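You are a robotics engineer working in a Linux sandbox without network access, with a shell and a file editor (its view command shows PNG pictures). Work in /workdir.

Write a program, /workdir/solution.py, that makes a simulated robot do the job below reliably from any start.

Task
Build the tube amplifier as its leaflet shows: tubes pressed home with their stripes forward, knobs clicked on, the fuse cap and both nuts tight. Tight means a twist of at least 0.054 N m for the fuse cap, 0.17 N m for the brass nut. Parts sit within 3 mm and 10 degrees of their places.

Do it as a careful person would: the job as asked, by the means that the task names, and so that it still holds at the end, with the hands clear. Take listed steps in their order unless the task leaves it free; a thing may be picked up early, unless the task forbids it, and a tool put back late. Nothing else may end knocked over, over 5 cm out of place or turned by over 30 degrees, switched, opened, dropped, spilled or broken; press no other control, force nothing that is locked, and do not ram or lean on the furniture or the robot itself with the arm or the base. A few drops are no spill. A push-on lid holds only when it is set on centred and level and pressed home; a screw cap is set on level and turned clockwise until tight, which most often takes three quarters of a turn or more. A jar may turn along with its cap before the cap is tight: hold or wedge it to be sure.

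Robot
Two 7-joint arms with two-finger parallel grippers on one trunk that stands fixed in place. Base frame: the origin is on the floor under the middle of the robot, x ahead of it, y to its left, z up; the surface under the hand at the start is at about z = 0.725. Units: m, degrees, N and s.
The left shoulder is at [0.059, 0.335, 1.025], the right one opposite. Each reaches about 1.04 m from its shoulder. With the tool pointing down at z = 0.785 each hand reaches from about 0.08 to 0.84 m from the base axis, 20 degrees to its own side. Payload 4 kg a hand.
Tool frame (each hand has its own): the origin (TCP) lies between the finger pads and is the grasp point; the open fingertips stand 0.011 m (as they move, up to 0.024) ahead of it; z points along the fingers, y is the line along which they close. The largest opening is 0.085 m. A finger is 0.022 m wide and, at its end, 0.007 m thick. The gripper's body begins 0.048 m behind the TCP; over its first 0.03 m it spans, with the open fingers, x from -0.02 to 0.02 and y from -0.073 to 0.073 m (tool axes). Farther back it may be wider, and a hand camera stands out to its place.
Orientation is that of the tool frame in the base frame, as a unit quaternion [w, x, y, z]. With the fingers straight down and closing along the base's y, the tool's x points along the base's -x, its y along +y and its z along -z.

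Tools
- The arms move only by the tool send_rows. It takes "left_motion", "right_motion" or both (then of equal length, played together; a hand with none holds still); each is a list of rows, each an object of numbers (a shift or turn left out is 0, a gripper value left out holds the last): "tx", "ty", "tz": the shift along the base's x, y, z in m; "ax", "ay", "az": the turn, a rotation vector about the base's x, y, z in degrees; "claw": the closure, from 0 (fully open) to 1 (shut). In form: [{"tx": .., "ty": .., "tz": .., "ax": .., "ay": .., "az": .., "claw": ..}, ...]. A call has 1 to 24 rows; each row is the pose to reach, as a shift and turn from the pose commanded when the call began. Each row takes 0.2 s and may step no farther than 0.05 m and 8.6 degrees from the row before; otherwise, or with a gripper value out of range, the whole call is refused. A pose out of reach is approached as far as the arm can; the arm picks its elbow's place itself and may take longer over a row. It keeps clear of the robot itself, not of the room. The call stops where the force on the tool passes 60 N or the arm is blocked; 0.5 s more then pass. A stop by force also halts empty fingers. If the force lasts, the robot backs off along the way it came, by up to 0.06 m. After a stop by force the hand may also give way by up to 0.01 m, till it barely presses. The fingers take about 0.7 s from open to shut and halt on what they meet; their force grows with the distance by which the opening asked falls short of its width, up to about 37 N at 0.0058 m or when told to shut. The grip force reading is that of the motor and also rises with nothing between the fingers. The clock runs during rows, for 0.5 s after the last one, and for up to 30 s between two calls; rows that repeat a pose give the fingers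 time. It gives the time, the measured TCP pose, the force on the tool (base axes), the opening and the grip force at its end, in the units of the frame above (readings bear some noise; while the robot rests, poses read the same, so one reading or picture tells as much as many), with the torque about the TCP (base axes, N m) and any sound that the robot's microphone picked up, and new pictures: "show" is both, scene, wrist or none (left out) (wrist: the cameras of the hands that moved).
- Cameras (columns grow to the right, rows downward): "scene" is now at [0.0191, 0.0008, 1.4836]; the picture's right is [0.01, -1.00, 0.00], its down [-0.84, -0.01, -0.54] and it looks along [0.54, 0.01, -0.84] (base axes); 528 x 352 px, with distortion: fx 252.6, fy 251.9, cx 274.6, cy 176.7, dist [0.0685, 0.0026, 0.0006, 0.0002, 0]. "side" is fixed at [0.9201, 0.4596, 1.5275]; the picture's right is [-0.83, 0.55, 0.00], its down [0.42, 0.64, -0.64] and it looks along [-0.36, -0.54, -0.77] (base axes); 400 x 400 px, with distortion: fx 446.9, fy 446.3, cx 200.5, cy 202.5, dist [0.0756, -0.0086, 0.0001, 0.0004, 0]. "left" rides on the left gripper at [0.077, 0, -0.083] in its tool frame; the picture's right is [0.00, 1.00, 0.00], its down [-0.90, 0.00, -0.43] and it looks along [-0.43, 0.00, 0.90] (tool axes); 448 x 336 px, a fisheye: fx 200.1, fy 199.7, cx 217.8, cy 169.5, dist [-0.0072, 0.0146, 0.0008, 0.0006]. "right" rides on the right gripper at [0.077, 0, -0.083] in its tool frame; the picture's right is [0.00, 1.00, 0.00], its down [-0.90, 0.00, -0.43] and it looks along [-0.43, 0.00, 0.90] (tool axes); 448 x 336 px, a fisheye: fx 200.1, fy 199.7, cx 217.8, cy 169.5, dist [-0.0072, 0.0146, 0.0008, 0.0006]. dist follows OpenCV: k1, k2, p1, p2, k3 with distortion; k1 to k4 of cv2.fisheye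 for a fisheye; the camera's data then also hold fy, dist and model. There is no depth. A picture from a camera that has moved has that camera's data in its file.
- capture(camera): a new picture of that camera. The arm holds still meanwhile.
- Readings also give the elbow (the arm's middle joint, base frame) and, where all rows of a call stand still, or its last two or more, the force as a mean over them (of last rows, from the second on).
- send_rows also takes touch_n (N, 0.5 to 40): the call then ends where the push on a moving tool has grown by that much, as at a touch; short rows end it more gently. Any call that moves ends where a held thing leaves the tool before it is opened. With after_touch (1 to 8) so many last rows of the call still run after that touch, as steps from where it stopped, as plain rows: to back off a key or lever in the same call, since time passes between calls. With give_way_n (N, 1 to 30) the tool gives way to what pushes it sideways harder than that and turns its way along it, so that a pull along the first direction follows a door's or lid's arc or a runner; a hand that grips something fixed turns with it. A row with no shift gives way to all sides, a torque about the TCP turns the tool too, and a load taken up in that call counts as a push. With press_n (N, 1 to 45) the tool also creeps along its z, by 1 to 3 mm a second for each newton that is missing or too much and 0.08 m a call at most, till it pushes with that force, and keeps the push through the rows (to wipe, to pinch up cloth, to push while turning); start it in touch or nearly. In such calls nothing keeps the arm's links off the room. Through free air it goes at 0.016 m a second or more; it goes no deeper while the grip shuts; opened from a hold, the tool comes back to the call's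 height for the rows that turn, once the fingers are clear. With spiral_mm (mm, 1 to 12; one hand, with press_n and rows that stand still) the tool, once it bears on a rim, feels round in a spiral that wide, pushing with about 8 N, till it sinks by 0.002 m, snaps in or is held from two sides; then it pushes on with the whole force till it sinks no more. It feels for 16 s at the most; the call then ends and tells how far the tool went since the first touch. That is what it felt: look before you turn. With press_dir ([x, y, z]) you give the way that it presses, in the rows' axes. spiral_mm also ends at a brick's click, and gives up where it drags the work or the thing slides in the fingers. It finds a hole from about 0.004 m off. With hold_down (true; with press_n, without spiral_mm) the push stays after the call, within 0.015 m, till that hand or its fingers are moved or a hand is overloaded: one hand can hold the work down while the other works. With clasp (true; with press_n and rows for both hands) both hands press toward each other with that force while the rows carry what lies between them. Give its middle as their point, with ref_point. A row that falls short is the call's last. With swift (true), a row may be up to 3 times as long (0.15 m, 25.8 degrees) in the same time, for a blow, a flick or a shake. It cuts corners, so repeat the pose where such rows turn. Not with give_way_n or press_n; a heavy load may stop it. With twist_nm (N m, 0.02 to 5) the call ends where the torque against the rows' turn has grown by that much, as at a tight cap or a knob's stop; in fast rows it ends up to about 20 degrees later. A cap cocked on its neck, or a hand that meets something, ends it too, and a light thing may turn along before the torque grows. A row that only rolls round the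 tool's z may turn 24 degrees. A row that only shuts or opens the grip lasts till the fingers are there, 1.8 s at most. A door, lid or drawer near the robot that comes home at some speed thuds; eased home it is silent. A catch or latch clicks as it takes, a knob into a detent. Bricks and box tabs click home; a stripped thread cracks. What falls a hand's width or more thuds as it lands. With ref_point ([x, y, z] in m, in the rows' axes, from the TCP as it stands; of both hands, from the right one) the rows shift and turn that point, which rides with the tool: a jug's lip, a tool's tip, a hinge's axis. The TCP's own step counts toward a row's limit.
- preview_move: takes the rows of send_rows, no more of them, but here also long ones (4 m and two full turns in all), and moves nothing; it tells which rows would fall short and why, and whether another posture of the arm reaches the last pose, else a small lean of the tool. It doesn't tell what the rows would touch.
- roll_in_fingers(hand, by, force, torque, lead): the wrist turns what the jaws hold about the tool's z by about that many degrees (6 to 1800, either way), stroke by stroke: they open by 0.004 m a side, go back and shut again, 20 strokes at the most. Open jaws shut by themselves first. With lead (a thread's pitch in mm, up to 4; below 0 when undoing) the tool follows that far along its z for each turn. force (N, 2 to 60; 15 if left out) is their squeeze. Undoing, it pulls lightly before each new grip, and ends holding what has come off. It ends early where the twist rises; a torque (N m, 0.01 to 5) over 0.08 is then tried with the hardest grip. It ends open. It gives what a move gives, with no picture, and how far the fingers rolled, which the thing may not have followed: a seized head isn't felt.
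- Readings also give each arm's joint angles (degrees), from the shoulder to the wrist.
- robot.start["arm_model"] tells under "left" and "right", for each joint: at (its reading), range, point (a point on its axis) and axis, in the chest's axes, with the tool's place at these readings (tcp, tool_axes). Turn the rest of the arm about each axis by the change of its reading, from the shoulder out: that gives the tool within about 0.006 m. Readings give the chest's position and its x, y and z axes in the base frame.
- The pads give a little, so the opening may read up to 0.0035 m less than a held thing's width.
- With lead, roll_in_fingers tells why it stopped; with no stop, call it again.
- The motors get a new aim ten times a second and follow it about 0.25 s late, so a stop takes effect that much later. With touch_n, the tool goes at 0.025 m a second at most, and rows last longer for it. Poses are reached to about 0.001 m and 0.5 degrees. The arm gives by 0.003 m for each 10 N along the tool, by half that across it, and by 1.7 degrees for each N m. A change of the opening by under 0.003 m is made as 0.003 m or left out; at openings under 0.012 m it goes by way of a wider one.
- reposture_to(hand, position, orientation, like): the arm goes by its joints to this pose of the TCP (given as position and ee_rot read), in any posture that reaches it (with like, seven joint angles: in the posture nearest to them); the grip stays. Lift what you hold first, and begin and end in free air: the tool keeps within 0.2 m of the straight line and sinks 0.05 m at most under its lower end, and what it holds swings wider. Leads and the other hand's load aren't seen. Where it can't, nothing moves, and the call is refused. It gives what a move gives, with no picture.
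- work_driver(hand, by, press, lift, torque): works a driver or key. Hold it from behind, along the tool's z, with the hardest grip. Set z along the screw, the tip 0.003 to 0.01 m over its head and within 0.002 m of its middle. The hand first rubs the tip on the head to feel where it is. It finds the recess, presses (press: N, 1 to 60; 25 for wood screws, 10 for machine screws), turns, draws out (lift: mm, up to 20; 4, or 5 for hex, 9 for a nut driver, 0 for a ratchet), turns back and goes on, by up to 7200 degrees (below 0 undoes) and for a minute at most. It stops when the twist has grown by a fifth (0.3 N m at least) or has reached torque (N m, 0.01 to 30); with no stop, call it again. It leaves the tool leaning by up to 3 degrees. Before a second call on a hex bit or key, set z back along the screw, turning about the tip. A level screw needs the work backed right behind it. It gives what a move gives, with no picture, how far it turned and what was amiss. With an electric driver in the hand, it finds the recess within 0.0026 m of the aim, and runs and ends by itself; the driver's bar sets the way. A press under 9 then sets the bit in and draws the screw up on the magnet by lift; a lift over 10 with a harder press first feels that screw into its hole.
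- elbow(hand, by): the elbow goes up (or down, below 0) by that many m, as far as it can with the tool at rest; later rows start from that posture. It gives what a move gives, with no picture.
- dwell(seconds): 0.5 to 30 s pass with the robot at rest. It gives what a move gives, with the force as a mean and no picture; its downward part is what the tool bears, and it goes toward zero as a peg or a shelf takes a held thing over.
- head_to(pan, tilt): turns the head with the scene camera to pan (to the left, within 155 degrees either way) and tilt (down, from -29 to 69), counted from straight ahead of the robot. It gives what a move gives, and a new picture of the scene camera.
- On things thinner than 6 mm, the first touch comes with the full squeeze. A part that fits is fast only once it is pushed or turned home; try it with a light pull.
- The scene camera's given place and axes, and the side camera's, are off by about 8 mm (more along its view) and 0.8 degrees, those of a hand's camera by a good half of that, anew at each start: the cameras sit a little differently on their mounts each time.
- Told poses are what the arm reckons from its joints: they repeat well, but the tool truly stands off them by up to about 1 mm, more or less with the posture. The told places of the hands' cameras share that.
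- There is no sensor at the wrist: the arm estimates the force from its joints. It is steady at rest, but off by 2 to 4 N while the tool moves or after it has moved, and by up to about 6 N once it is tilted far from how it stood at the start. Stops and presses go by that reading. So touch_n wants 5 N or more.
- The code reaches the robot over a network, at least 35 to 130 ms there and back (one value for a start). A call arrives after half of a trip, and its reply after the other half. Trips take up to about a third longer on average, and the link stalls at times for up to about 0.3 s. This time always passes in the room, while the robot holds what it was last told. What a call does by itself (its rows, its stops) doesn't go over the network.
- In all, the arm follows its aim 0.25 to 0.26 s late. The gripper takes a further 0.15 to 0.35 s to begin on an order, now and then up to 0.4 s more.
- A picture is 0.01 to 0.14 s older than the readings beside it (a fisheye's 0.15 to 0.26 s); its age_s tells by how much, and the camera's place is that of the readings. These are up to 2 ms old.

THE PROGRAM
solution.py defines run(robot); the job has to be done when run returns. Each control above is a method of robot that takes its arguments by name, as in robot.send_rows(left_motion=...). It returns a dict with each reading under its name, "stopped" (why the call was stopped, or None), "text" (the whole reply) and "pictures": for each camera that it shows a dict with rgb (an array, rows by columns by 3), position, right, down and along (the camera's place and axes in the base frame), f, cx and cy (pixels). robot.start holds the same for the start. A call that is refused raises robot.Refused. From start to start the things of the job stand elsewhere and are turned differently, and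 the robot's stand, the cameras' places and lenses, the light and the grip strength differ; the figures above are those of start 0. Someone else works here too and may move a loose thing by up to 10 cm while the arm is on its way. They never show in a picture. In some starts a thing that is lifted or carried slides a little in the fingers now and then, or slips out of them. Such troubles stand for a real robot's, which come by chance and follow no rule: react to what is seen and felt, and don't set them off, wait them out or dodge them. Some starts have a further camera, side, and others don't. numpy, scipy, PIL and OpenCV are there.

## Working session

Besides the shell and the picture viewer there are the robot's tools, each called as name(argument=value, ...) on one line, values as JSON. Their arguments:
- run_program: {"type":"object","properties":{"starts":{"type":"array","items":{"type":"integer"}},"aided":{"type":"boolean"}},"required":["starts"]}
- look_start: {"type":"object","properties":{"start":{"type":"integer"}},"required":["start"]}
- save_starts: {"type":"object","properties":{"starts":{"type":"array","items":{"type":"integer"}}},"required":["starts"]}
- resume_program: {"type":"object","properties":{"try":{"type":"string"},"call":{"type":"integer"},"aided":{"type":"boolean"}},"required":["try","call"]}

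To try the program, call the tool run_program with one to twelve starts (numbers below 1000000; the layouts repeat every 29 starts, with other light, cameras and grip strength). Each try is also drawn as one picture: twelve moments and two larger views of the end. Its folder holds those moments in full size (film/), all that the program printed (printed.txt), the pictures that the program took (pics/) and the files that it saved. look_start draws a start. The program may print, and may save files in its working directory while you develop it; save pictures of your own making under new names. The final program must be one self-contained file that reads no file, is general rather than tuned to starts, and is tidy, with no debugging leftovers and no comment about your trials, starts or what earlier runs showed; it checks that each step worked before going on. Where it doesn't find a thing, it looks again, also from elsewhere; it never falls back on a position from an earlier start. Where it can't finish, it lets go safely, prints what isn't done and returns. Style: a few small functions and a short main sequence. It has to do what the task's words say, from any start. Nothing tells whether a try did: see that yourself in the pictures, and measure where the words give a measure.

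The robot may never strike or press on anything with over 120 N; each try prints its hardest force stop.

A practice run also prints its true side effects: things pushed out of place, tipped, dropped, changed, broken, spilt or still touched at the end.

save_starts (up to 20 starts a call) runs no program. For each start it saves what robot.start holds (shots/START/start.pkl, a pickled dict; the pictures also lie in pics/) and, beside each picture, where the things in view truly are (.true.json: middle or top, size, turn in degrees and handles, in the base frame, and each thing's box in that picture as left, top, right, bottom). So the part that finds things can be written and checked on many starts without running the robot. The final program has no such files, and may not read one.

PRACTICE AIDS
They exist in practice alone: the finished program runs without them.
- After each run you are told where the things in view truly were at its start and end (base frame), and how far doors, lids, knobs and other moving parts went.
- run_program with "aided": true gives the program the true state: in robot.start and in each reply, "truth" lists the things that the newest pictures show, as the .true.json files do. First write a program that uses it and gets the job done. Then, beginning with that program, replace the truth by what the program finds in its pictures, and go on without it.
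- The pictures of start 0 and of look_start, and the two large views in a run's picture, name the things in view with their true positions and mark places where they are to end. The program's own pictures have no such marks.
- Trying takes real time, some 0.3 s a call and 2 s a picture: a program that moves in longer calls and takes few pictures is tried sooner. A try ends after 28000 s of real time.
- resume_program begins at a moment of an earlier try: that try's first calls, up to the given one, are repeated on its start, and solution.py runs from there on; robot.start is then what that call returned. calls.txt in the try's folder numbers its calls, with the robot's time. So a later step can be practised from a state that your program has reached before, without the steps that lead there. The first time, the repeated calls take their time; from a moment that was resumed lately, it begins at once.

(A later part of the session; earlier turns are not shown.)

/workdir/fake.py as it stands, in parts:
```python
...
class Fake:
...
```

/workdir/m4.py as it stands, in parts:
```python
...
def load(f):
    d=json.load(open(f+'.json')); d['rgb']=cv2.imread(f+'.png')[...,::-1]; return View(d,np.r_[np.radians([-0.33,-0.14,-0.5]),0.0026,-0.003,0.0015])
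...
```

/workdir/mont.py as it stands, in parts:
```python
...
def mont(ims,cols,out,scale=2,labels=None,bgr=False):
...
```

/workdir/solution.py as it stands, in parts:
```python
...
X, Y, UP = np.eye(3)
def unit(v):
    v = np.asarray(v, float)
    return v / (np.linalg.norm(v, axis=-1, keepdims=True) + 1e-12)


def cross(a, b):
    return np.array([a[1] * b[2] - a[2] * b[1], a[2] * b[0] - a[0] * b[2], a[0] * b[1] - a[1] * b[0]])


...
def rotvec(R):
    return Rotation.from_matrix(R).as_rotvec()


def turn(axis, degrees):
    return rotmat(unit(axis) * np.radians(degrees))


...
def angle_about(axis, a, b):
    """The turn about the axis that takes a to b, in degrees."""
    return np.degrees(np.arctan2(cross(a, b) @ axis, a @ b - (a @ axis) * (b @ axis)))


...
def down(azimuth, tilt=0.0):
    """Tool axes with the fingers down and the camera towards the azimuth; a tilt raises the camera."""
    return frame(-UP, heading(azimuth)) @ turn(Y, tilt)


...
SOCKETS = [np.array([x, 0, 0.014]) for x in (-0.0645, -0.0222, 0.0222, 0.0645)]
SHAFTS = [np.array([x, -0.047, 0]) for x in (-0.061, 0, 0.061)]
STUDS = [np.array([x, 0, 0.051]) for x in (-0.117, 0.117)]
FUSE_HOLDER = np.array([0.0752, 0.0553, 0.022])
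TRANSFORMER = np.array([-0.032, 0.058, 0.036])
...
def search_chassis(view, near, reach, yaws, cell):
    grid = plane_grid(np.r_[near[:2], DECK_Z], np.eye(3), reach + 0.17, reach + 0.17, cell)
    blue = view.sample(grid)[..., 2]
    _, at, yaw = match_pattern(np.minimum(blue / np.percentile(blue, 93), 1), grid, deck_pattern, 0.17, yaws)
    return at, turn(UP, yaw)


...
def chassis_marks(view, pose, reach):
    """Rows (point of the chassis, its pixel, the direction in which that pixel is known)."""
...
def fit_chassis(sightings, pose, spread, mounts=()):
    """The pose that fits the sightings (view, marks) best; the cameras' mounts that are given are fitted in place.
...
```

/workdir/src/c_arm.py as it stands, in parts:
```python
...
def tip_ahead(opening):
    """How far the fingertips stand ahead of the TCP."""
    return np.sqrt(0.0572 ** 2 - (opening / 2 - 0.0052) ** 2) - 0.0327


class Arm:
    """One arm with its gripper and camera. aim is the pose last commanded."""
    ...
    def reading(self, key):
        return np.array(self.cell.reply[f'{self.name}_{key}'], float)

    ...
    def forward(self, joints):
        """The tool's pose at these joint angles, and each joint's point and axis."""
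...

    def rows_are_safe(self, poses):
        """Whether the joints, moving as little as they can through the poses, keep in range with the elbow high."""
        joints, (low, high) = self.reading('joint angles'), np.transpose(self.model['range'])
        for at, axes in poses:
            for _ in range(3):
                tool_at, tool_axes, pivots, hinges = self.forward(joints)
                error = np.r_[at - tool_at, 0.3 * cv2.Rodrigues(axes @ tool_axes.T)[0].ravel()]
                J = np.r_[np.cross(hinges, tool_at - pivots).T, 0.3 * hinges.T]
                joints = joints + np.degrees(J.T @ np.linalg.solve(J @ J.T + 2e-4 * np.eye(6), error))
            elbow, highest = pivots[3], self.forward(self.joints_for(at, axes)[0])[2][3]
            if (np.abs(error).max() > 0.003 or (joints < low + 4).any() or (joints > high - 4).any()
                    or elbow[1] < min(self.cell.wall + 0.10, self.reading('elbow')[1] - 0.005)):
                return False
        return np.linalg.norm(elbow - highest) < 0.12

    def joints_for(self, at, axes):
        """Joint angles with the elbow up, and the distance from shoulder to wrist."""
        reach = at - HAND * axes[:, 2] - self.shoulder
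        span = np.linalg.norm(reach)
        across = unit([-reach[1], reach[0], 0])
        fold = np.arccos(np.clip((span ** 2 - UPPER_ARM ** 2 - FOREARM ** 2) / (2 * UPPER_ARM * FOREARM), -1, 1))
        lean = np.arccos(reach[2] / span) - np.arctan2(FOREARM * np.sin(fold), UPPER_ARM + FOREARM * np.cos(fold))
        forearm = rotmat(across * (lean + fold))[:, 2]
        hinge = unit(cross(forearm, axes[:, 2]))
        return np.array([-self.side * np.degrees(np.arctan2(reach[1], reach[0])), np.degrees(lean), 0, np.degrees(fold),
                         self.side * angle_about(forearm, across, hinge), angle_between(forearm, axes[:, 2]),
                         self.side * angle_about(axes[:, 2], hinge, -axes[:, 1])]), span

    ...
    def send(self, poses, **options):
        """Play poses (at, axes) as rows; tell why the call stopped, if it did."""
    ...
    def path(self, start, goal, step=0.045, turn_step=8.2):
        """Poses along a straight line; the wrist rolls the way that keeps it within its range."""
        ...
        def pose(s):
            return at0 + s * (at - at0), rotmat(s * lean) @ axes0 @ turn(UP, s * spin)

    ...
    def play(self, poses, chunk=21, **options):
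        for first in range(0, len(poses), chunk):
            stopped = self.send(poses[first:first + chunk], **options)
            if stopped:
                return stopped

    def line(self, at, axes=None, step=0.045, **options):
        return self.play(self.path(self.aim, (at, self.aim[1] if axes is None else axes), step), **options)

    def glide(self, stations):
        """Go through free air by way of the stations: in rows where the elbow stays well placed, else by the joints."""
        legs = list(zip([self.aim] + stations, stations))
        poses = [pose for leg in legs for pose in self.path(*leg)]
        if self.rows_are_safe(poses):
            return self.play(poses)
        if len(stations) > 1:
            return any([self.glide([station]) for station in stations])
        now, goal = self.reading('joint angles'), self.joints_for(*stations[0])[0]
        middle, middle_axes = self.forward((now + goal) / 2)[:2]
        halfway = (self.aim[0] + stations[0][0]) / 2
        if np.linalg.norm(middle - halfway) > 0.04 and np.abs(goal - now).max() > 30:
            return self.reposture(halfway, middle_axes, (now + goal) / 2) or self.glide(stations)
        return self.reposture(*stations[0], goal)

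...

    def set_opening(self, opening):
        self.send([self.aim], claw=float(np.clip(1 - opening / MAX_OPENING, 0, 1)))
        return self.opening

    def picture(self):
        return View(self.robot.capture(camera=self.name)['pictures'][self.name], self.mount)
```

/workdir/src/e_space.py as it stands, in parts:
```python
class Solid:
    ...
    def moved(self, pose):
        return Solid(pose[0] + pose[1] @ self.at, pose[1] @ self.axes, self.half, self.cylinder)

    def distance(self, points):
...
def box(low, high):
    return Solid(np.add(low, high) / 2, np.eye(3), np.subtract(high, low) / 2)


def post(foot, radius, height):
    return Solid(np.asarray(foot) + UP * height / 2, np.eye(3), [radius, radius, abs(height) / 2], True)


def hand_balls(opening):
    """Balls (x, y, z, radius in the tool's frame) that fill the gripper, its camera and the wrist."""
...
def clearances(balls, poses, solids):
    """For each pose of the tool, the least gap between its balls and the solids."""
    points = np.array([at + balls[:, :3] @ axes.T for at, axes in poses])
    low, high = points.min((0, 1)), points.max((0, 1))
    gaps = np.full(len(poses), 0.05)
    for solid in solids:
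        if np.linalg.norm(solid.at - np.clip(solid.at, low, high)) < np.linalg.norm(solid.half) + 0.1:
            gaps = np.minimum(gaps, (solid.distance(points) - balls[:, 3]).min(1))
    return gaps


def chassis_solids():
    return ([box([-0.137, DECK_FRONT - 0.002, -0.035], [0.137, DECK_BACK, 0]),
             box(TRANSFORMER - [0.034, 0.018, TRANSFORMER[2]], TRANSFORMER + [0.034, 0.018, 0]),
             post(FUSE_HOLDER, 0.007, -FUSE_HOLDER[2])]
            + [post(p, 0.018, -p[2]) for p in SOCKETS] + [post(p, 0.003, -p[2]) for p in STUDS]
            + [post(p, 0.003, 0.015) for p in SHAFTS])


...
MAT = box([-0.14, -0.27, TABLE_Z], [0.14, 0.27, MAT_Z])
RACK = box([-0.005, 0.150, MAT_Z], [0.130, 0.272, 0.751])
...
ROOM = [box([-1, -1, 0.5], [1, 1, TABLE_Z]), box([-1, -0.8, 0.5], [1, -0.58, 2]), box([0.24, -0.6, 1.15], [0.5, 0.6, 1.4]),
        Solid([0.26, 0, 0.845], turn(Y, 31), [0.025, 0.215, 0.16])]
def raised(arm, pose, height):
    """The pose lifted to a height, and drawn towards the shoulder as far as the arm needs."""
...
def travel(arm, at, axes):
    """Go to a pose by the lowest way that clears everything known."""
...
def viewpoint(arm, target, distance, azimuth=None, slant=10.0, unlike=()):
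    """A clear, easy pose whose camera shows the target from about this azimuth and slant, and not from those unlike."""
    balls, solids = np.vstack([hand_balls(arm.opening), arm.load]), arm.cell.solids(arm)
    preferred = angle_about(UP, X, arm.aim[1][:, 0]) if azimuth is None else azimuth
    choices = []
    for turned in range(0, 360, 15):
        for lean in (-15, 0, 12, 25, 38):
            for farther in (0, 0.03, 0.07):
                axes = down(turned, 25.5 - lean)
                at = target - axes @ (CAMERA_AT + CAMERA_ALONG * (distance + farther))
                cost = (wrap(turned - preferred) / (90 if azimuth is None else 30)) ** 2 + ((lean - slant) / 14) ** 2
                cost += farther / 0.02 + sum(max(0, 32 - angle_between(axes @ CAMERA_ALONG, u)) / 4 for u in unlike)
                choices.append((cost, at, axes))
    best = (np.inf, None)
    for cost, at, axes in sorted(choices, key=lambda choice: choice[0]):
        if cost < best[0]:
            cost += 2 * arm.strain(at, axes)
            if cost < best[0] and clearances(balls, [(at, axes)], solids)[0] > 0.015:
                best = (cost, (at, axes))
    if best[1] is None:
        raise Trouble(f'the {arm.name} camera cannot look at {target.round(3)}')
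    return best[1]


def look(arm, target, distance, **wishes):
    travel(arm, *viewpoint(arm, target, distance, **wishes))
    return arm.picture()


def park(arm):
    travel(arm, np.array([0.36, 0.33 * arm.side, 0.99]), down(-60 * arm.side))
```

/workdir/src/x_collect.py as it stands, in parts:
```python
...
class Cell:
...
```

```bash
cd /workdir && cat dev.py fake.py truth.py mont.py m6.py; cat shots/0/pics/*scene.true.json | head -80
```

```text
import glob,pickle,sys
for f in sorted(glob.glob('/workdir/src/[a-w]_*.py')): exec(compile(open(f).read(),f,'exec'))
from mont import mont
np.set_printoptions(precision=4,suppress=True,linewidth=170)
class Kinematics:
    def __init__(self, model, chest):
        self.at = np.radians(model['at'])
        self.low, self.high = np.radians(model['range']).T
        self.points = np.array(model['point']) + chest
        self.axes = unit(model['axis'])
        self.tcp = np.array(model['tcp']) + chest
        self.tool = frame(np.array(model['tool_axes'][2]),np.array(model['tool_axes'][0]))
    def forward(self, q):
        R, t, points, axes = np.eye(3), np.zeros(3), [], []
        for point, axis, angle in zip(self.points, self.axes, q - self.at):
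            points.append(R @ point + t)
            axes.append(R @ axis)
            R = R @ rotmat(axis * angle)
            t = points[-1] - R @ point
        return R @ self.tcp + t, R @ self.tool, np.array(points), np.array(axes)
    def follow(self, q, p, R, steps=12,W=np.ones(7)):
        for _ in range(steps):
            at, axes_now, points, axes = self.forward(q)
            error = np.r_[p - at, 0.3 * cv2.Rodrigues(R @ axes_now.T)[0].ravel()]
            if np.abs(error).max() < 3e-4: break
            J = np.r_[np.cross(axes, at - points).T, 0.3 * axes.T]
            step = W*(J.T @ np.linalg.solve((J*W) @ J.T + 2e-4 * np.eye(6), error))
            q = q + step * min(1.0, 0.3 / np.abs(step).max())
        return q, np.abs(error).max()
class Fake:
    def __init__(s,start):
        s.start=pickle.load(open(f'shots/{start}/start.pkl','rb')); s.r=dict(s.start)
        s.K={h:Kinematics(s.start['arm_model'][h],np.array(s.start['chest position'])) for h in('left','right')}
        s.q={h:s.K[h].at.copy() for h in s.K}
    def send_rows(s,**kw):
        for h in s.K:
            if h+'_motion' in kw:
                p0,R0=s.K[h].forward(s.q[h])[:2]
                for r in kw[h+'_motion']:
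                    s.q[h],e=s.K[h].follow(s.q[h],p0+[r['tx'],r['ty'],r['tz']],rotmat(np.radians([r['ax'],r['ay'],r['az']]))@R0)
                p,R,P,_=s.K[h].forward(s.q[h])
                s.r[h+'_position']=p; s.r[h+'_ee_rot']=np.roll(Rotation.from_matrix(R).as_quat(),1); s.r[h+'_joint angles']=np.degrees(s.q[h]); s.r[h+'_elbow']=P[3]
        return dict(s.r)
import json,glob
def things(s):
    out={}
    for f in sorted(glob.glob(f'shots/{s}/pics/*.true.json')):
        for th in json.load(open(f))['things']:
            k=(th['name'],tuple(th.get('centre',th.get('top',[]))))
            out[k]=th
    return list(out.values())
if __name__=='__main__':
  for s in range(29):
    print(s)
    for th in sorted(things(s),key=lambda t:t['name']):
        if 'size' not in th: print('   ??',th); continue
        print('  %-18s'%th['name'],th['centre'],th['yaw'],th['tilt'],th['foot_top_z'], th['size'] if s==0 else '', {k:v for k,v in th.items() if k not in('name','centre','size','yaw','tilt','foot_top_z','box')} or '')
import cv2,numpy as np
def mont(ims,cols,out,scale=2,labels=None,bgr=False):
    o=[]
    for i,im in enumerate(ims):
        im=np.ascontiguousarray(im if bgr or im.ndim==2 else im[...,::-1])
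        if im.ndim==2: im=cv2.cvtColor(im.astype(np.uint8),cv2.COLOR_GRAY2BGR)
        im=cv2.resize(im.astype(np.uint8),None,fx=scale,fy=scale,interpolation=cv2.INTER_CUBIC)
        cv2.putText(im,str(labels[i] if labels is not None else i),(3,14),0,0.5,(0,255,255),1); o.append(im)
    h=max(i.shape[0] for i in o); w=max(i.shape[1] for i in o)
    o=[np.pad(i,((0,h-i.shape[0]),(0,w-i.shape[1]),(0,0))) for i in o]
    while len(o)%cols: o.append(o[0]*0)
    cv2.imwrite(out,np.vstack([np.hstack(o[i:i+cols]) for i in range(0,len(o),cols)]))
exec(open('dev.py').read()); exec(open('fake.py').read())
import time
from truth import things
class Cell:
    wall=-0.52
    def __init__(s,robot):
        s.robot=robot; s.reply=robot.start; s.left=Arm(s,'left'); s.right=Arm(s,'right')
g=Cell(Fake(0))
for a in (g.left,g.right):
    for p,R in (([0.5,0,0.9],down(30,20)),([0.4,0.1,0.8],down(-70*a.side,70))):
        q,sp=a.joints_for(np.array(p),R); P,RR=a.forward(q); print(q.round(),sp,P-p,np.degrees(rotvec(RR@R.T)),a.strain(np.array(p),R))
t=time.time();print(g.left.viewpoint(np.array([0.6,-0.15,0.77]),0.22,90,10),time.time()-t)
for s in range(29):
    d=pickle.load(open(f'shots/{s}/start.pkl','rb')); v=View(d['pictures']['scene'],np.zeros(6))
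    t=time.time(); at,R=search_chassis(v,np.array([0.53,-0.03]),0.25,range(0,360,5),0.004)
    T=[t for t in things(s) if t['name']=='amplifier chassis'][0]
    print(s,np.round((at+R@[0,0.005,0]-T['centre'])[:2]*1000),round(wrap(angle_about(UP,X,R[:,0])-T['yaw'])),end=' | ')
print(time.time()-t)
S=pickle.load(open('runs/005_start0/shots.pkl','rb'))
mount=np.zeros(6); V=[View(s['pic'],mount) for s in S[:12]]
pose=(np.array([0.6,0.01,0.77]),turn(UP,-88)); t=time.time()
sg=[]
for v in V:
    p=search_chassis(v,pose[0],0.03,np.arange(-94,-82,2),0.002); sg.append((v,chassis_marks(v,p,0.005)))
print(time.time()-t)
LOOSE=np.array([0.05,0.05,0.1,0.03,0.03,0.01])
for it in range(2):
    pose,ok=fit_chassis(sg,pose,LOOSE,[mount]); print(pose[0],np.degrees(rotvec(pose[1]@turn(UP,90))),np.degrees(mount[:3]),mount[3:]*1000,ok.sum(),len(ok),time.time()-t)
    sg=[(v,chassis_marks(v,pose,0.0025)) for v in V]
print([len(m) for v,m in sg])
{"time_s": 0.0, "things": [{"name": "amplifier chassis", "centre": [0.614, -0.002, 0.778], "size": [0.274, 0.152, 0.086], "yaw": -90.0, "tilt": 0, "foot_top_z": [0.735, 0.821], "box": [235, 127, 313, 170]}, {"name": "transformer cover", "centre": [0.55, 0.204, 0.755], "size": [0.074, 0.042, 0.04], "yaw": 84.0, "tilt": 0, "foot_top_z": [0.735, 0.775], "box": [203, 154, 228, 171]}, {"name": "fuse", "centre": [0.762, -0.243, 0.751], "size": [0.006, 0.006, 0.032], "yaw": -90.0, "tilt": 0, "foot_top_z": [0.735, 0.767]}, {"name": "guard plate", "centre": [0.754, -0.003, 0.749], "size": [0.258, 0.056, 0.005], "yaw": -90.0, "tilt": 0, "foot_top_z": [0.747, 0.752], "box": [242, 117, 307, 130]}, {"name": "spacer", "centre": [0.565, -0.244, 0.752], "size": [0.015, 0.015, 0.034], "yaw": 119.0, "tilt": 0, "foot_top_z": [0.735, 0.769], "box": [338, 157, 345, 167]},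 {"name": "spacer", "centre": [0.52, -0.214, 0.752], "size": [0.015, 0.015, 0.034], "yaw": -91.0, "tilt": 0, "foot_top_z": [0.735, 0.769], "box": [331, 167, 338, 177]}, {"name": "large tube", "centre": [0.766, 0.24, 0.787], "size": [0.038, 0.038, 0.098], "yaw": -90.0, "tilt": 0, "foot_top_z": [0.738, 0.836], "box": [209, 105, 218, 123]}, {"name": "large tube", "centre": [0.765, 0.176, 0.787], "size": [0.038, 0.038, 0.098], "yaw": -90.0, "tilt": 0, "foot_top_z": [0.738, 0.836], "box": [223, 103, 234, 123]}, {"name": "small tube", "centre": [0.623, 0.24, 0.752], "size": [0.032, 0.032, 0.077], "yaw": 172.0, "tilt": 95, "foot_top_z": [0.733, 0.771], "box": [202, 138, 215, 156]}, {"name": "small tube", "centre": [0.62, 0.178, 0.752], "size": [0.032, 0.032, 0.077], "yaw": 177.0, "tilt": 95, "foot_top_z": [0.733, 0.771], "box": [220, 139, 231, 157]}, {"name": "brass nut", "centre": [0.721, -0.22, 0.741], "size": [0.022, 0.022, 0.012], "yaw": -43.0, "tilt": 0, "foot_top_z": [0.735, 0.747], "box": [326, 129, 332, 135]}, {"name": "brass nut", "centre": [0.804, -0.261, 0.737], "size": [0.022, 0.022, 0.012], "yaw": 131.0, "tilt": 40, "foot_top_z": [0.722, 0.752], "box": [334, 116, 340, 119]}, {"name": "amplifier knob", "centre": [0.595, -0.186, 0.743], "size": [0.024, 0.024, 0.017], "yaw": -125.0, "tilt": 0, "foot_top_z": [0.735, 0.752], "box": [320, 152, 327, 160]}, {"name": "amplifier knob", "centre": [0.508, -0.089, 0.739], "size": [0.024, 0.024, 0.017], "yaw": 14.0, "tilt": 32, "foot_top_z": [0.724, 0.753], "box": [295, 173, 302, 180]}, {"name": "amplifier knob", "centre": [0.71, -0.264, 0.743], "size": [0.024, 0.024, 0.017], "yaw": -21.0, "tilt": 0, "foot_top_z": [0.735, 0.752], "box": [337, 130, 344, 137]}, {"name": "fuse cap", "centre": [0.613, -0.254, 0.745], "size": [0.02,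 0.02, 0.02], "yaw": 76.0, "tilt": 0, "foot_top_z": [0.735, 0.755], "box": [338, 149, 345, 156]}]}
```

View /workdir/start0/pics/000_scene.png

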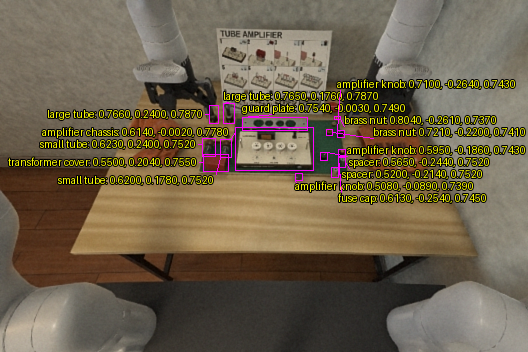

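```bash
cd /workdir && ls v | head -80; ls runs/009_start21 runs/009_start21/film; cat runs/009_start21/printed.txt | tail -20; head -30 runs/009_start21/calls.txt
```

```text
a.png
b.png
c.png
d.png
m0.png
m1.png
m2.png
runs/009_start21:
calls.txt
film
film.png
pics
printed.txt
shots.pkl
solution.py

runs/009_start21/film:
00_0s.png
01_9s.png
02_24s.png
03_41s.png
04_56s.png
05_70s.png
06_90s.png
07_101s.png
08_115s.png
09_131s.png
10_149s.png
11_163s.png
TROUBLE amplifier leaflet the right camera cannot look at [0.928 0.002 0.858] None
pics 47 t 162.8 real 174.28274297714233 {}
1 3.9 s send_rows
2 7.5 s send_rows
3 8.7 s head_to
4 11.2 s reposture_to
5 13.4 s send_rows
6 13.4 s capture
7 16.1 s send_rows
8 16.2 s capture
9 19.0 s reposture_to
10 20.8 s send_rows
11 20.9 s capture
12 24.0 s send_rows
13 24.1 s capture
14 26.4 s send_rows
15 26.5 s capture
16 28.1 s send_rows
17 28.2 s capture
18 30.1 s send_rows
19 30.1 s capture
20 32.8 s send_rows
21 32.9 s capture
22 34.3 s send_rows
23 34.3 s capture
24 41.0 s reposture_to
25 43.4 s send_rows
26 43.4 s capture
27 45.2 s send_rows
28 45.3 s capture
29 48.9 s send_rows
30 48.9 s capture
```

View /workdir/runs/009_start21/film.png

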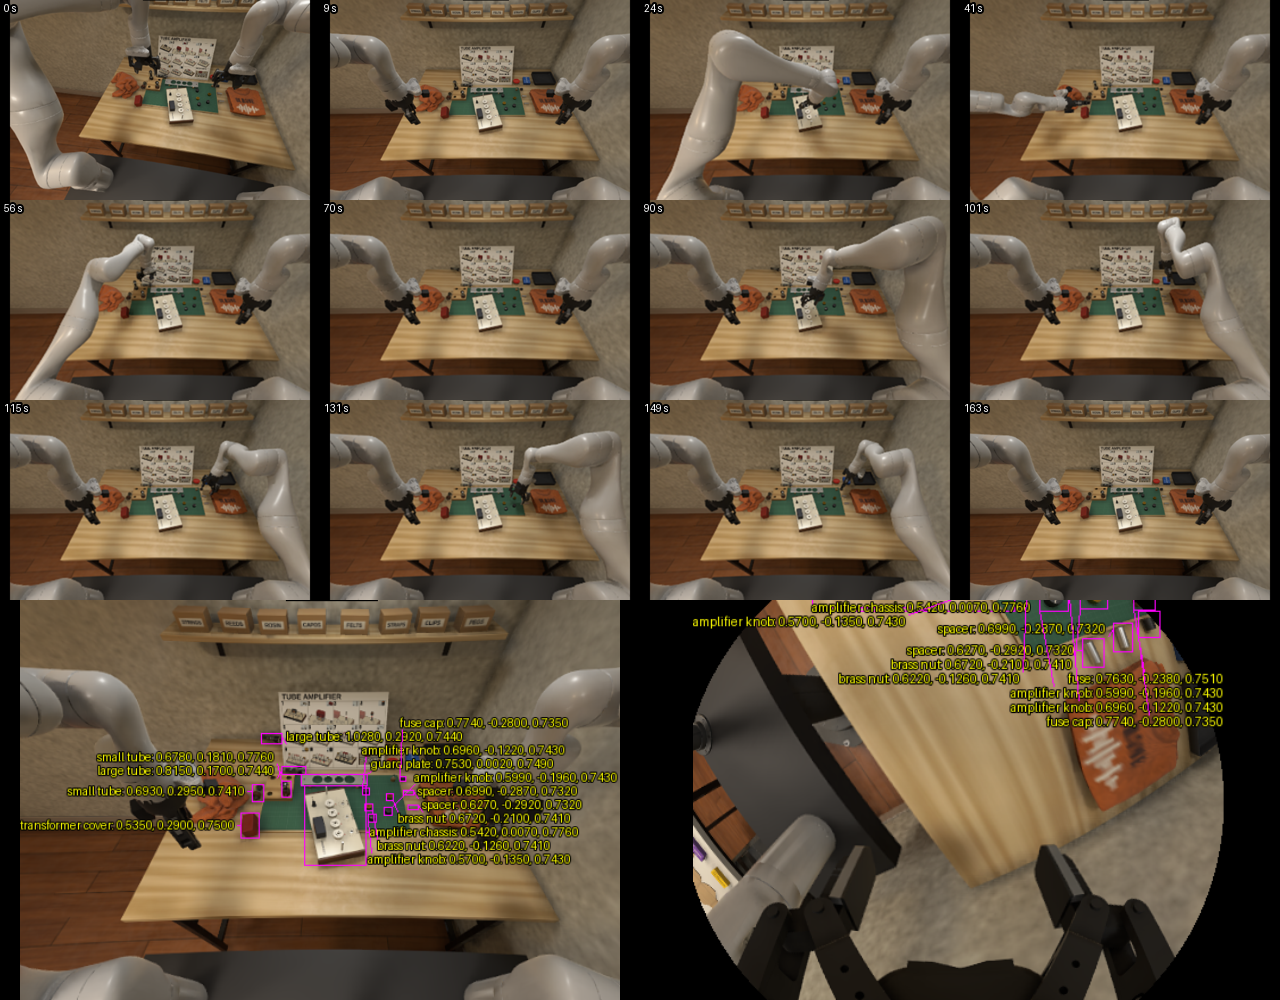

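```bash
cd /workdir && python -c "
import cv2,numpy as np
ims=[cv2.imread('runs/009_start21/film/'+f) for f in ('02_24s.png','03_41s.png','04_56s.png')]
print(ims[0].shape)
cv2.imwrite('v/a.png',np.vstack([cv2.resize(i[60:260,0:400],None,fx=2.5,fy=2.5,interpolation=cv2.INTER_CUBIC) for i in ims[1:]]))
"; python -c "
exec(open('dev.py').read())
d=pickle.load(open('runs/009_start21/shots.pkl','rb'))
for s in d['shots'][:14]:
    if s.get('pose'): print(s['tag'],s['pose'][0],s['pose'][1][:,0],s['pose'][1][:,2])
"
```

```text
(400, 640, 3)
calib [0.5262 0.0025 0.8854] [-0.9661 -0.2579  0.0139] [-0.0139 -0.0018 -0.9999]
calib [0.5419 0.0416 0.8719] [-0.0058 -0.9033  0.4289] [ 0.0001 -0.4289 -0.9033]
calib [0.5106 0.0608 0.8695] [ 0.3778 -0.6611  0.6482] [ 0.3224 -0.5623 -0.7615]
calib [ 0.5117 -0.0102  0.8718] [0.7821 0.4512 0.4298] [ 0.3733  0.213  -0.9029]
calib [0.5419 0.0229 0.8857] [0.0028 1.     0.0071] [ 0.0014  0.0071 -1.    ]
survey [0.5277 0.1679 0.917 ] [0.0003 0.9033 0.4289] [-0.0014  0.4289 -0.9033]
survey [0.7179 0.2764 0.9195] [0.0033 0.9721 0.2346] [-0.0039  0.2346 -0.9721]
survey [0.5941 0.2432 0.9166] [0.8728 0.2296 0.4308] [ 0.4168  0.109  -0.9025]
transformer cover [0.5222 0.2828 0.8473] [0.8419 0.4848 0.237 ] [ 0.2083  0.1132 -0.9715]
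transformer cover [0.5605 0.2751 0.8444] [ 0.8478 -0.486  -0.2122] [-0.1835  0.1065 -0.9772]
large tube [0.7503 0.2523 0.884 ] [ 0.8413 -0.4879  0.2327] [ 0.2007 -0.1178 -0.9725]
large tube [0.7423 0.2242 0.8813] [-0.6918 -0.6898 -0.2138] [ 0.15    0.1524 -0.9769]
large tube [0.798  0.1998 0.836 ] [ 0.4526 -0.7812  0.43  ] [ 0.2157 -0.372  -0.9028]
```

View /workdir/v/a.png

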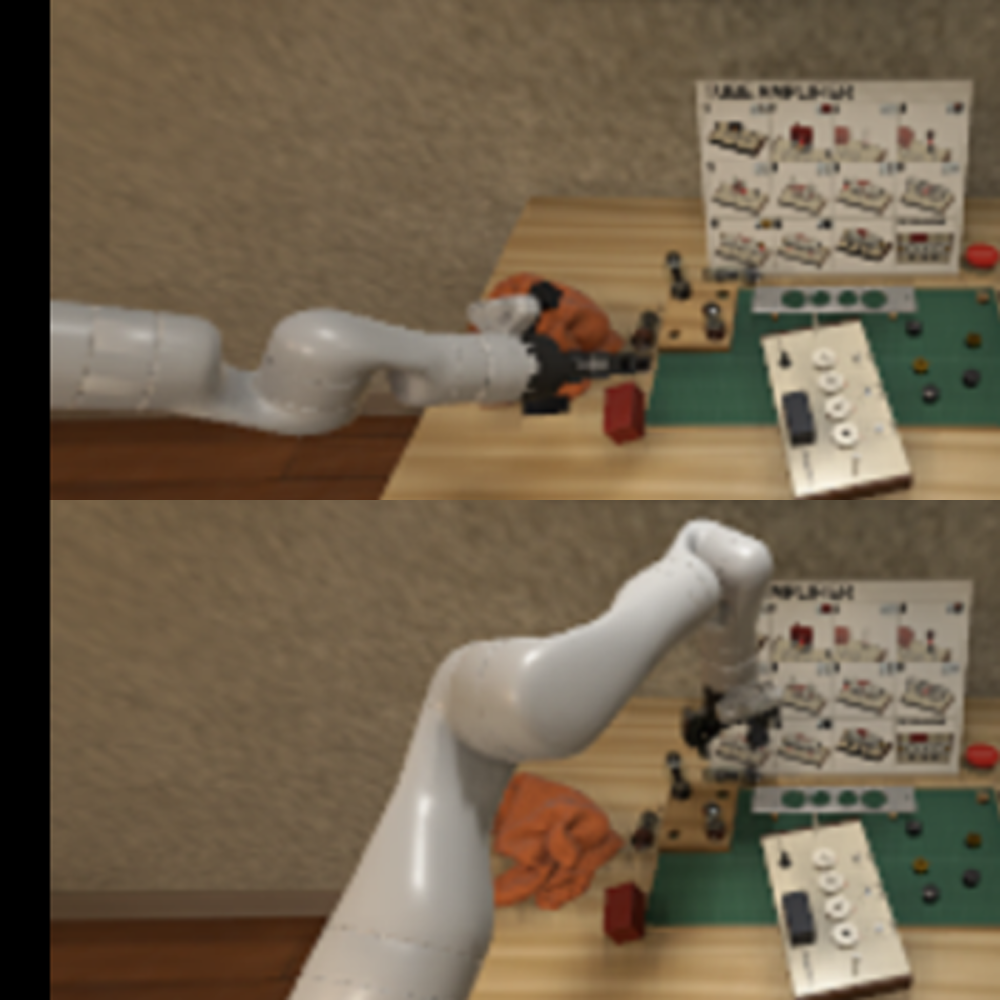

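```bash
cd /workdir && sed -n 30,62p runs/009_start21/calls.txt | tr '\n' ';'; python -c "
exec(open('dev.py').read())
d=pickle.load(open('runs/009_start21/shots.pkl','rb'))
S=d['shots'][11:19]
for s in S: print(s['tag'],s['pose'][0],s['pose'][1][:,0],s['pose'][1][:,2])
mont([s['pic']['rgb'] for s in S],4,'v/a.png',0.85,[s['tag'] for s in S])
for t in d['truth']:
    if 'tube' in t['name']: print(t)
"
```

```text
30 48.9 s capture;31 52.7 s send_rows;32 52.8 s capture;33 56.5 s send_rows;34 56.6 s capture;35 59.4 s send_rows;36 59.5 s capture;37 62.8 s send_rows;38 62.9 s capture;39 64.5 s send_rows;40 64.6 s capture;41 66.7 s send_rows;42 66.8 s capture;43 70.0 s send_rows;44 72.4 s reposture_to;45 74.4 s send_rows;46 74.5 s capture;47 77.2 s send_rows;48 77.3 s capture;49 80.2 s reposture_to;50 83.5 s reposture_to;51 83.6 s capture;52 90.2 s reposture_to;53 94.0 s reposture_to;54 95.6 s send_rows;55 95.7 s capture;56 98.0 s send_rows;57 98.1 s capture;58 99.5 s send_rows;59 99.6 s capture;60 101.3 s send_rows;61 101.3 s capture;62 104.8 s send_rows;large tube [0.7503 0.2523 0.884 ] [ 0.8413 -0.4879  0.2327] [ 0.2007 -0.1178 -0.9725]
large tube [0.7423 0.2242 0.8813] [-0.6918 -0.6898 -0.2138] [ 0.15    0.1524 -0.9769]
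large tube [0.798  0.1998 0.836 ] [ 0.4526 -0.7812  0.43  ] [ 0.2157 -0.372  -0.9028]
large tube [0.7893 0.1553 0.8384] [-0.8439 -0.4914 -0.2155] [ 0.1875  0.1062 -0.9765]
small tube [0.6968 0.3082 0.8377] [-0.2499 -0.939   0.2364] [-0.0597 -0.2287 -0.9717]
small tube [0.6677 0.2797 0.8333] [-0.8448 -0.4897 -0.2155] [ 0.1877  0.106  -0.9765]
small tube [0.6848 0.194  0.8732] [-0.486  -0.8433  0.2297] [-0.1144 -0.1992 -0.9733]
small tube [0.6498 0.1735 0.8699] [-0.944  -0.2471 -0.2187] [ 0.211   0.0572 -0.9758]
{'name': 'large tube', 'centre': [0.763, 0.245, 0.787], 'size': [0.038, 0.038, 0.098], 'yaw': -90.0, 'tilt': 0, 'foot_top_z': [0.738, 0.836]}
{'name': 'large tube', 'centre': [0.815, 0.17, 0.744], 'size': [0.038, 0.038, 0.098], 'yaw': -4.0, 'tilt': 86, 'foot_top_z': [0.714, 0.773]}
{'name': 'small tube', 'centre': [0.693, 0.295, 0.741], 'size': [0.032, 0.032, 0.077], 'yaw': 80.0, 'tilt': 92, 'foot_top_z': [0.719, 0.762]}
{'name': 'small tube', 'centre': [0.678, 0.181, 0.776], 'size': [0.032, 0.032, 0.077], 'yaw': -90.0, 'tilt': 0, 'foot_top_z': [0.738, 0.815]}
{'name': 'large tube', 'centre': [0.991, 0.315, 0.744], 'size': [0.038, 0.038, 0.098], 'yaw': -142.0, 'tilt': 86, 'foot_top_z': [0.72, 0.767]}
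{'name': 'large tube', 'centre': [1.028, 0.292, 0.744], 'size': [0.038, 0.038, 0.098], 'yaw': -5.0, 'tilt': 86, 'foot_top_z': [0.714, 0.773]}
```

View /workdir/v/a.png

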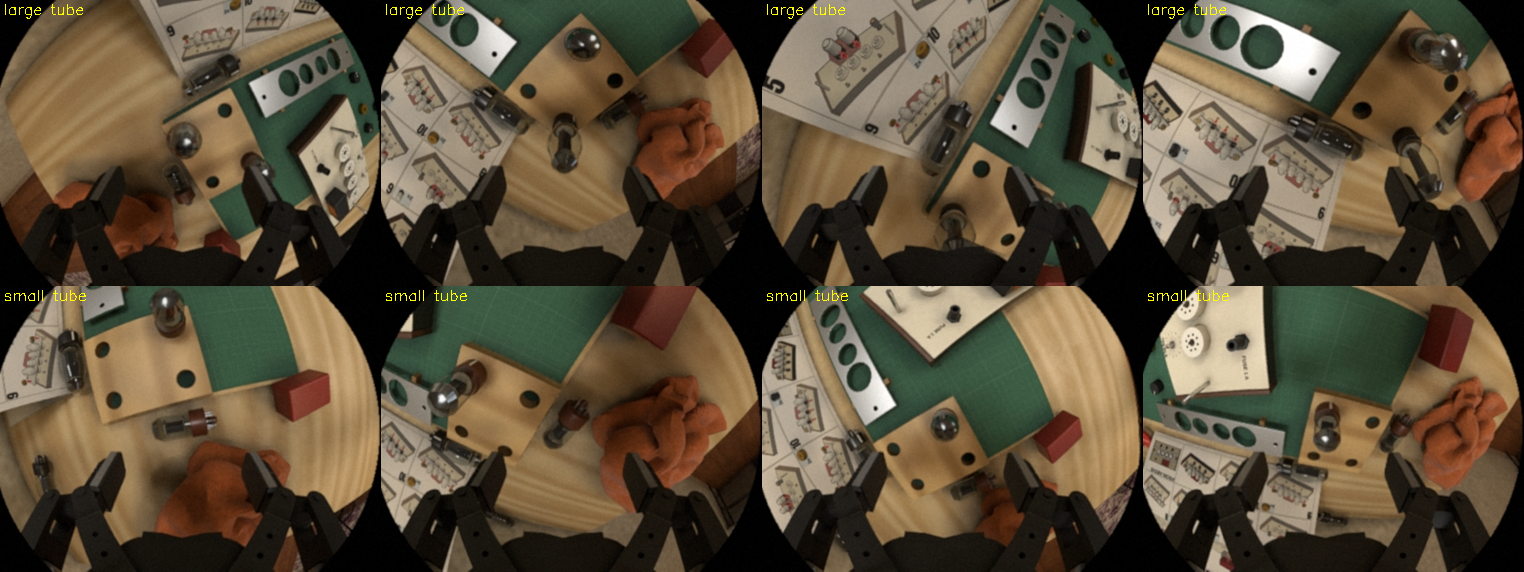

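```bash
cd /workdir && cat > m8.py <<'E'
exec(open('dev.py').read()); exec(open('fake.py').read()); exec(open('src/x_collect.py').read())
d=pickle.load(open('runs/009_start21/shots.pkl','rb')); S=d['shots'][11:19]
f=Fake(21); f.start['truth']=[t for t in d['truth'] if t['centre'][0]<0.95]
g=Cell(f); a=g.left; a.aim=S[3]['pose']; goal=S[4]['pose']
balls,solids=hand_balls(0.085),g.solids(a); start=a.aim; at=goal[0]
ends = clearances(balls, [start, goal], solids) - 0.002; print(ends)
for height in (0, 0.82, 0.86, 0.90, 0.94, 0.98, 1.03, 1.08):
    stations = [raised(a, pose, height) for pose in (start, goal) if pose[0][2] < height - 0.01] + [goal]
    poses = [pose for leg in zip([start] + stations, stations) for pose in a.path(*leg, 0.015, 10)]
    away = np.linalg.norm(np.array([p for p, _ in poses])[:, None] - [start[0], at], axis=2)
    c=clearances(balls, poses, solids)
    print(height,(c - np.minimum((ends + 0.3 * away).min(1), 0.025)).min(),c.min(),[s[0] for s in stations])
E
python m8.py
```

```text
[-0.0772  0.0233]
0 0.01154650697235566 -0.06116071498718919 [array([0.6968, 0.3082, 0.8377])]
0.82 0.01154650697235566 -0.06116071498718919 [array([0.6968, 0.3082, 0.8377])]
0.86 -0.004479999999999984 -0.0751748240848465 [array([0.7893, 0.1553, 0.86  ]), array([0.6968, 0.3082, 0.86  ]), array([0.6968, 0.3082, 0.8377])]
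0.9 -0.005871902375739452 -0.07340711412598973 [array([0.7796, 0.1577, 0.9   ]), array([0.6968, 0.3082, 0.9   ]), array([0.6968, 0.3082, 0.8377])]
0.94 -0.004010117046914147 -0.07264769348916313 [array([0.7699, 0.1601, 0.94  ]), array([0.6968, 0.3082, 0.94  ]), array([0.6968, 0.3082, 0.8377])]
0.98 -0.0030117821275246204 -0.07207742239636626 [array([0.7553, 0.1637, 0.98  ]), array([0.6968, 0.3082, 0.98  ]), array([0.6968, 0.3082, 0.8377])]
1.03 -0.0010475276659022772 -0.07169690956238635 [array([0.7359, 0.1684, 1.03  ]), array([0.6918, 0.3084, 1.03  ]), array([0.6968, 0.3082, 0.8377])]
1.08 0.000888281334202802 -0.0710060933186847 [array([0.7116, 0.1744, 1.08  ]), array([0.6668, 0.3095, 1.08  ]), array([0.6968, 0.3082, 0.8377])]
```

```bash
cd /workdir && python - <<'E'
import re
s=open('src/e_space.py').read()
s=s.replace('''    """For each pose of the tool, the least gap between its balls and the solids."""
    points = np.array([at + balls[:, :3] @ axes.T for at, axes in poses])
    low, high = points.min((0, 1)), points.max((0, 1))
    gaps = np.full(len(poses), 0.05)
    for solid in solids:
        if np.linalg.norm(solid.at - np.clip(solid.at, low, high)) < np.linalg.norm(solid.half) + 0.1:
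            gaps = np.minimum(gaps, (solid.distance(points) - balls[:, 3]).min(1))
    return gaps
''','''    """For each pose of the tool (rows) and each solid (columns), the least gap between the balls and the solid."""
    points = np.array([at + balls[:, :3] @ axes.T for at, axes in poses])
    low, high = points.min((0, 1)), points.max((0, 1))
    gaps = np.full((len(poses), len(solids)), 0.05)
    for i, solid in enumerate(solids):
        if np.linalg.norm(solid.at - np.clip(solid.at, low, high)) < np.linalg.norm(solid.half) + 0.1:
            gaps[:, i] = np.minimum(0.05, (solid.distance(points) - balls[:, 3]).min(1))
    return gaps
''')
s=s.replace("np.minimum((ends + 0.3 * away).min(1), 0.025)).min()","np.minimum((ends + 0.3 * away[..., None]).min(1), 0.025)).min()")
s=s.replace("clearances(balls, [(at, axes)], solids)[0] > 0.015","clearances(balls, [(at, axes)], solids).min() > 0.015")
open('src/e_space.py','w').write(s)
s=open('src/c_arm.py').read()
a=s.index('    def rows_are_safe'); b=s.index('    def joints_for')
s=s[:a]+'''    def elbow_drift(self, joints):
        """How far the elbow stands to the side of its highest place."""
        pivots = self.forward(joints)[2]
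        return abs((pivots[3] - self.shoulder) @ unit(cross(UP, pivots[5] - self.shoulder)))

    def rows_before_drift(self, poses):
        """Through how many of the poses the joints, moving as little as they can, keep the elbow high."""
        joints = self.reading('joint angles')
        for count, (at, axes) in enumerate(poses):
            for _ in range(3):
                tool_at, tool_axes, pivots, hinges = self.forward(joints)
                error = np.r_[at - tool_at, 0.3 * cv2.Rodrigues(axes @ tool_axes.T)[0].ravel()]
                J = np.r_[np.cross(hinges, tool_at - pivots).T, 0.3 * hinges.T]
                joints = joints + np.degrees(J.T @ np.linalg.solve(J @ J.T + 2e-4 * np.eye(6), error))
            if self.elbow_drift(joints) > 0.075:
                return count
        return len(poses)

'''+s[b:]
a=s.index('    def glide'); b=s.index('    def set_opening')
s=s[:a]+'''    def glide(self, stations):
        """Go through free air by way of the stations, and raise the elbow whenever it is about to drift aside."""
        poses = [pose for leg in zip([self.aim] + stations, stations) for pose in self.path(*leg)]
        while poses:
            count = self.rows_before_drift(poses[:21])
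            if count < len(poses[:21]) and self.elbow_drift(self.reading('joint angles')) > 0.03:
                self.cell.reply = self.robot.elbow(hand=self.name, by=0.3)
                count = self.rows_before_drift(poses[:21])
            stopped = self.send(poses[:max(count, 3)])
            if stopped:
                return stopped
            poses = poses[max(count, 3):]

'''+s[b:]
open('src/c_arm.py','w').write(s)
E
cat > src/x_mech.py <<'E'
import time, pickle
np.set_printoptions(precision=4,suppress=True,linewidth=170)
LOOSE=np.array([0.05,0.05,0.1,0.03,0.03,0.01])
class Spy:
    def __init__(s,r): s.r=r; s.start=r.start; s.Refused=r.Refused; s.n=0
    def __getattr__(s,k):
        def f(**kw):
            s.n+=1; out=getattr(s.r,k)(**kw)
            if k=='elbow': print('  elbow',kw['hand'],out['t'],out[kw['hand']+'_joint angles'],out['stopped'])
            return out
        return f
class Cell:
    def __init__(s,robot):
        s.robot=Spy(robot); s.reply=robot.start; s.left=Arm(s,'left'); s.right=Arm(s,'right'); s.truth={}; s.fitted=[]
        s.note(robot.start)
        T=list(s.truth.values())
        pl=[t for t in T if t['name']=='guard plate'][0]; R=turn(UP,pl['yaw']+90)
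        s.mat=(np.r_[pl['centre'][:2],0]-R@[0.095,0,0],R); s.wall=s.mat[0][1]-0.58
        t=[t for t in T if t['name']=='amplifier chassis'][0]; R=turn(UP,t['yaw']); s.chassis=(np.r_[t['centre'][:2],0.77]-R@[0,0.005,0],R)
    def note(s,r):
        for t in r.get('truth') or []:
            if 'size' in t: s.truth[(t['name'],round(t['centre'][0],2),round(t['centre'][1],2))]=t
    def solids(s,arm):
        out=[x.moved(s.mat) for x in ROOM+[MAT,RACK,box([-0.1,0.33,0.7],[0.2,0.6,0.80])]]
        out+=[x.moved(s.chassis) for x in chassis_solids()+s.fitted]
        for t in s.truth.values():
            if not any(w in t['name'] for w in('mat','shirt','plate','leaflet','chassis')):
                out.append(post([*t['centre'][:2],0.725],max(t['size'])/2 if t['tilt'] else t['size'][0]/2,t['foot_top_z'][1]-0.725))
        return out
    def take(s,name,i=0,ok=lambda t:t['tilt']==0):
        ks=[k for k,t in s.truth.items() if t['name']==name and ok(t)]
        t=s.truth.pop(ks[i]); return np.r_[t['centre'][:2],t['foot_top_z'][0]],t
def calibrate(g):
    sg=[]; C=g.chassis[0]
    for a in (g.left,g.right):
        out=angle_about(UP,X,(C-a.shoulder)*[1,1,0])
        for az,sl,dist in ((-125,25,0.22),(-60,0,0.21),(0,-15,0.22),(60,0,0.21),(125,25,0.22)):
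            v=look(a,C,dist,azimuth=out+az*a.side,slant=sl); y=angle_about(UP,X,g.chassis[1][:,0])
            sg.append((v,chassis_marks(v,search_chassis(v,C,0.03,np.arange(y-4,y+5,2),0.002),0.005)))
        park(a)
    for it in range(2):
        g.chassis,ok=fit_chassis(sg,g.chassis,LOOSE,[g.left.mount,g.right.mount])
        sg=[(v,chassis_marks(v,g.chassis,0.0025)) for v,_ in sg]
    print('chassis',g.chassis[0],np.degrees(rotvec(g.chassis[1])),ok.sum(),len(ok),g.left.mount,g.right.mount)
def say(g,a,tag,foot=None):
    r=g.reply; p=g.chassis[1].T@(a.at+a.axes@foot-g.chassis[0])*1000 if foot is not None else a.at
    extra={k:v for k,v in r.items() if k not in('t','text','pictures','truth','stopped') and not k.startswith(('left_','right_','chest','head'))}
    print(f'[{g.robot.n}]',tag,np.round(p,1 if foot is not None else 4),'F',a.reading('contact_force'),'T',a.reading('torque'),'w',a.opening,a.reading('grip_force'),r['stopped'] or '',extra or '')
def pick(g,a,foot,tips,width,az,tilt=0):
    R=down(az,tilt); at=foot+UP*tips-R[:,2]*tip_ahead(width)
    a.set_opening(min(width+0.016,0.085)); travel(a,at+UP*0.04,R); a.line(at,step=0.01)
    a.send([a.aim],claw=1.0); say(g,a,'gripped')
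    hold=a.axes.T@(foot-a.at); hold[1]=0
    a.line(at+UP*0.04,step=0.02); say(g,a,'lifted'); a.picture()
    a.load=np.array([[*hold*[1,1,0.7],width/2+0.004]])
    return hold
def over(g,a,hold,target,az,tilt=0,high=0.03):
    R=down(az,tilt); at=g.chassis[0]+g.chassis[1]@target-R@hold
    travel(a,at+UP*high,R); a.line(at,step=0.01); say(g,a,'over',hold); a.picture(); return at
def lower(g,a,hold,depth,n=6):
    a.line(a.aim[0]-UP*depth,step=0.003,touch_n=n); say(g,a,'lowered',hold)
def press(g,a,hold,n,rows=8,**kw):
    a.send([a.aim]*rows,press_n=n,press_dir=[0,0,-1],**kw); say(g,a,f'pressed {n} {kw}',hold)
def leave(g,a,width,up=0.05):
    a.set_opening(width+0.008); a.load=np.zeros((0,4)); a.line(a.aim[0]+UP*up,step=0.015); r=g.robot.capture(camera=a.name)
    print('   truth',[(t['name'],(g.chassis[1].T@(np.array(t['centre'])-g.chassis[0])*1000).round(1).tolist(),t['yaw'],t['tilt']) for t in r['truth'] if 'centre' in t and np.linalg.norm((np.array(t['centre'])-a.at)[:2])<0.02])
def screw(g,a,hold,width,az0,az1,n,twist,force):
    for i in range(n):
        a.play(a.path(a.aim,(a.aim[0],down(az1)),turn_step=10),twist_nm=twist,**force); say(g,a,'turned %.0f'%angle_about(UP,X,a.axes[:,0]),hold)
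        if g.reply['stopped']: break
        a.set_opening(width+0.008); a.line(a.aim[0],down(az0)); a.send([a.aim],claw=1.0)
def run(robot):
    g=Cell(robot); L,R=g.left,g.right
    park(L); park(R); g.note(g.robot.head_to(pan=0,tilt=50)); calibrate(g)
    foot,t=g.take('transformer cover'); h=pick(g,L,foot,0.018,0.042,t['yaw']-180)
    over(g,L,h,TRANSFORMER+UP*0.008,-90); lower(g,L,h,0.046); press(g,L,h,10); leave(g,L,0.042); park(L)
    g.fitted.append(box(TRANSFORMER-[0.037,0.021,0.036],TRANSFORMER+[0.037,0.021,0.004]))
    foot=g.mat[0]+g.mat[1]@[0.105,-0.24,0.735]; foot=g.take('fuse')[0] if any(k[0]=='fuse' for k in g.truth) else foot
    h=pick(g,R,foot,0.024,0.006,0); over(g,R,h,FUSE_HOLDER+UP*0.005,0); lower(g,R,h,0.026); leave(g,R,0.012)
    foot,t=g.take('fuse cap'); h=pick(g,R,foot,0.006,0.020,0); over(g,R,h,FUSE_HOLDER+UP*0.016,80); lower(g,R,h,0.03); press(g,R,h,5)
    screw(g,R,h,0.02,80,-40,10,0.07,dict(press_n=3)); leave(g,R,0.02); park(R)
    for i in (3,0):
        foot,t=g.take('large tube'); h=pick(g,L,foot,0.062,0.038,-90)
        over(g,L,h,SOCKETS[i]+UP*0.006,-90) if i==0 else None
        if i==3: i=1; over(g,L,h,SOCKETS[i]+UP*0.006,-90)
        lower(g,L,h,0.022)
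        for n in (8,14,20,26,32): press(g,L,h,n,5)
        leave(g,L,0.038); g.fitted.append(post(SOCKETS[i],0.019,0.087))
        break
    park(L)
    foot,t=g.take('spacer'); h=pick(g,R,foot,0.02,0.015,0); over(g,R,h,STUDS[1]+UP*0.006,90); lower(g,R,h,0.06); leave(g,R,0.015)
    foot,t=g.take('brass nut'); h=pick(g,R,foot,0.002,0.022,0); over(g,R,h,STUDS[1]+UP*0.006,90); lower(g,R,h,0.02); press(g,R,h,5)
    screw(g,R,h,0.022,90,-30,14,0.22,dict(press_n=3)); leave(g,R,0.022)
    foot,t=g.take('amplifier knob'); h=pick(g,R,foot,0.004,0.024,0); over(g,R,h,SHAFTS[2]+UP*0.024,0); lower(g,R,h,0.024)
    for n in (8,14,20,26): press(g,R,h,n,5)
    leave(g,R,0.024); park(R); print(g.reply['t'])
E
cat src/[a-w]_*.py src/x_mech.py > solution.py
```

```text
(no output)
```

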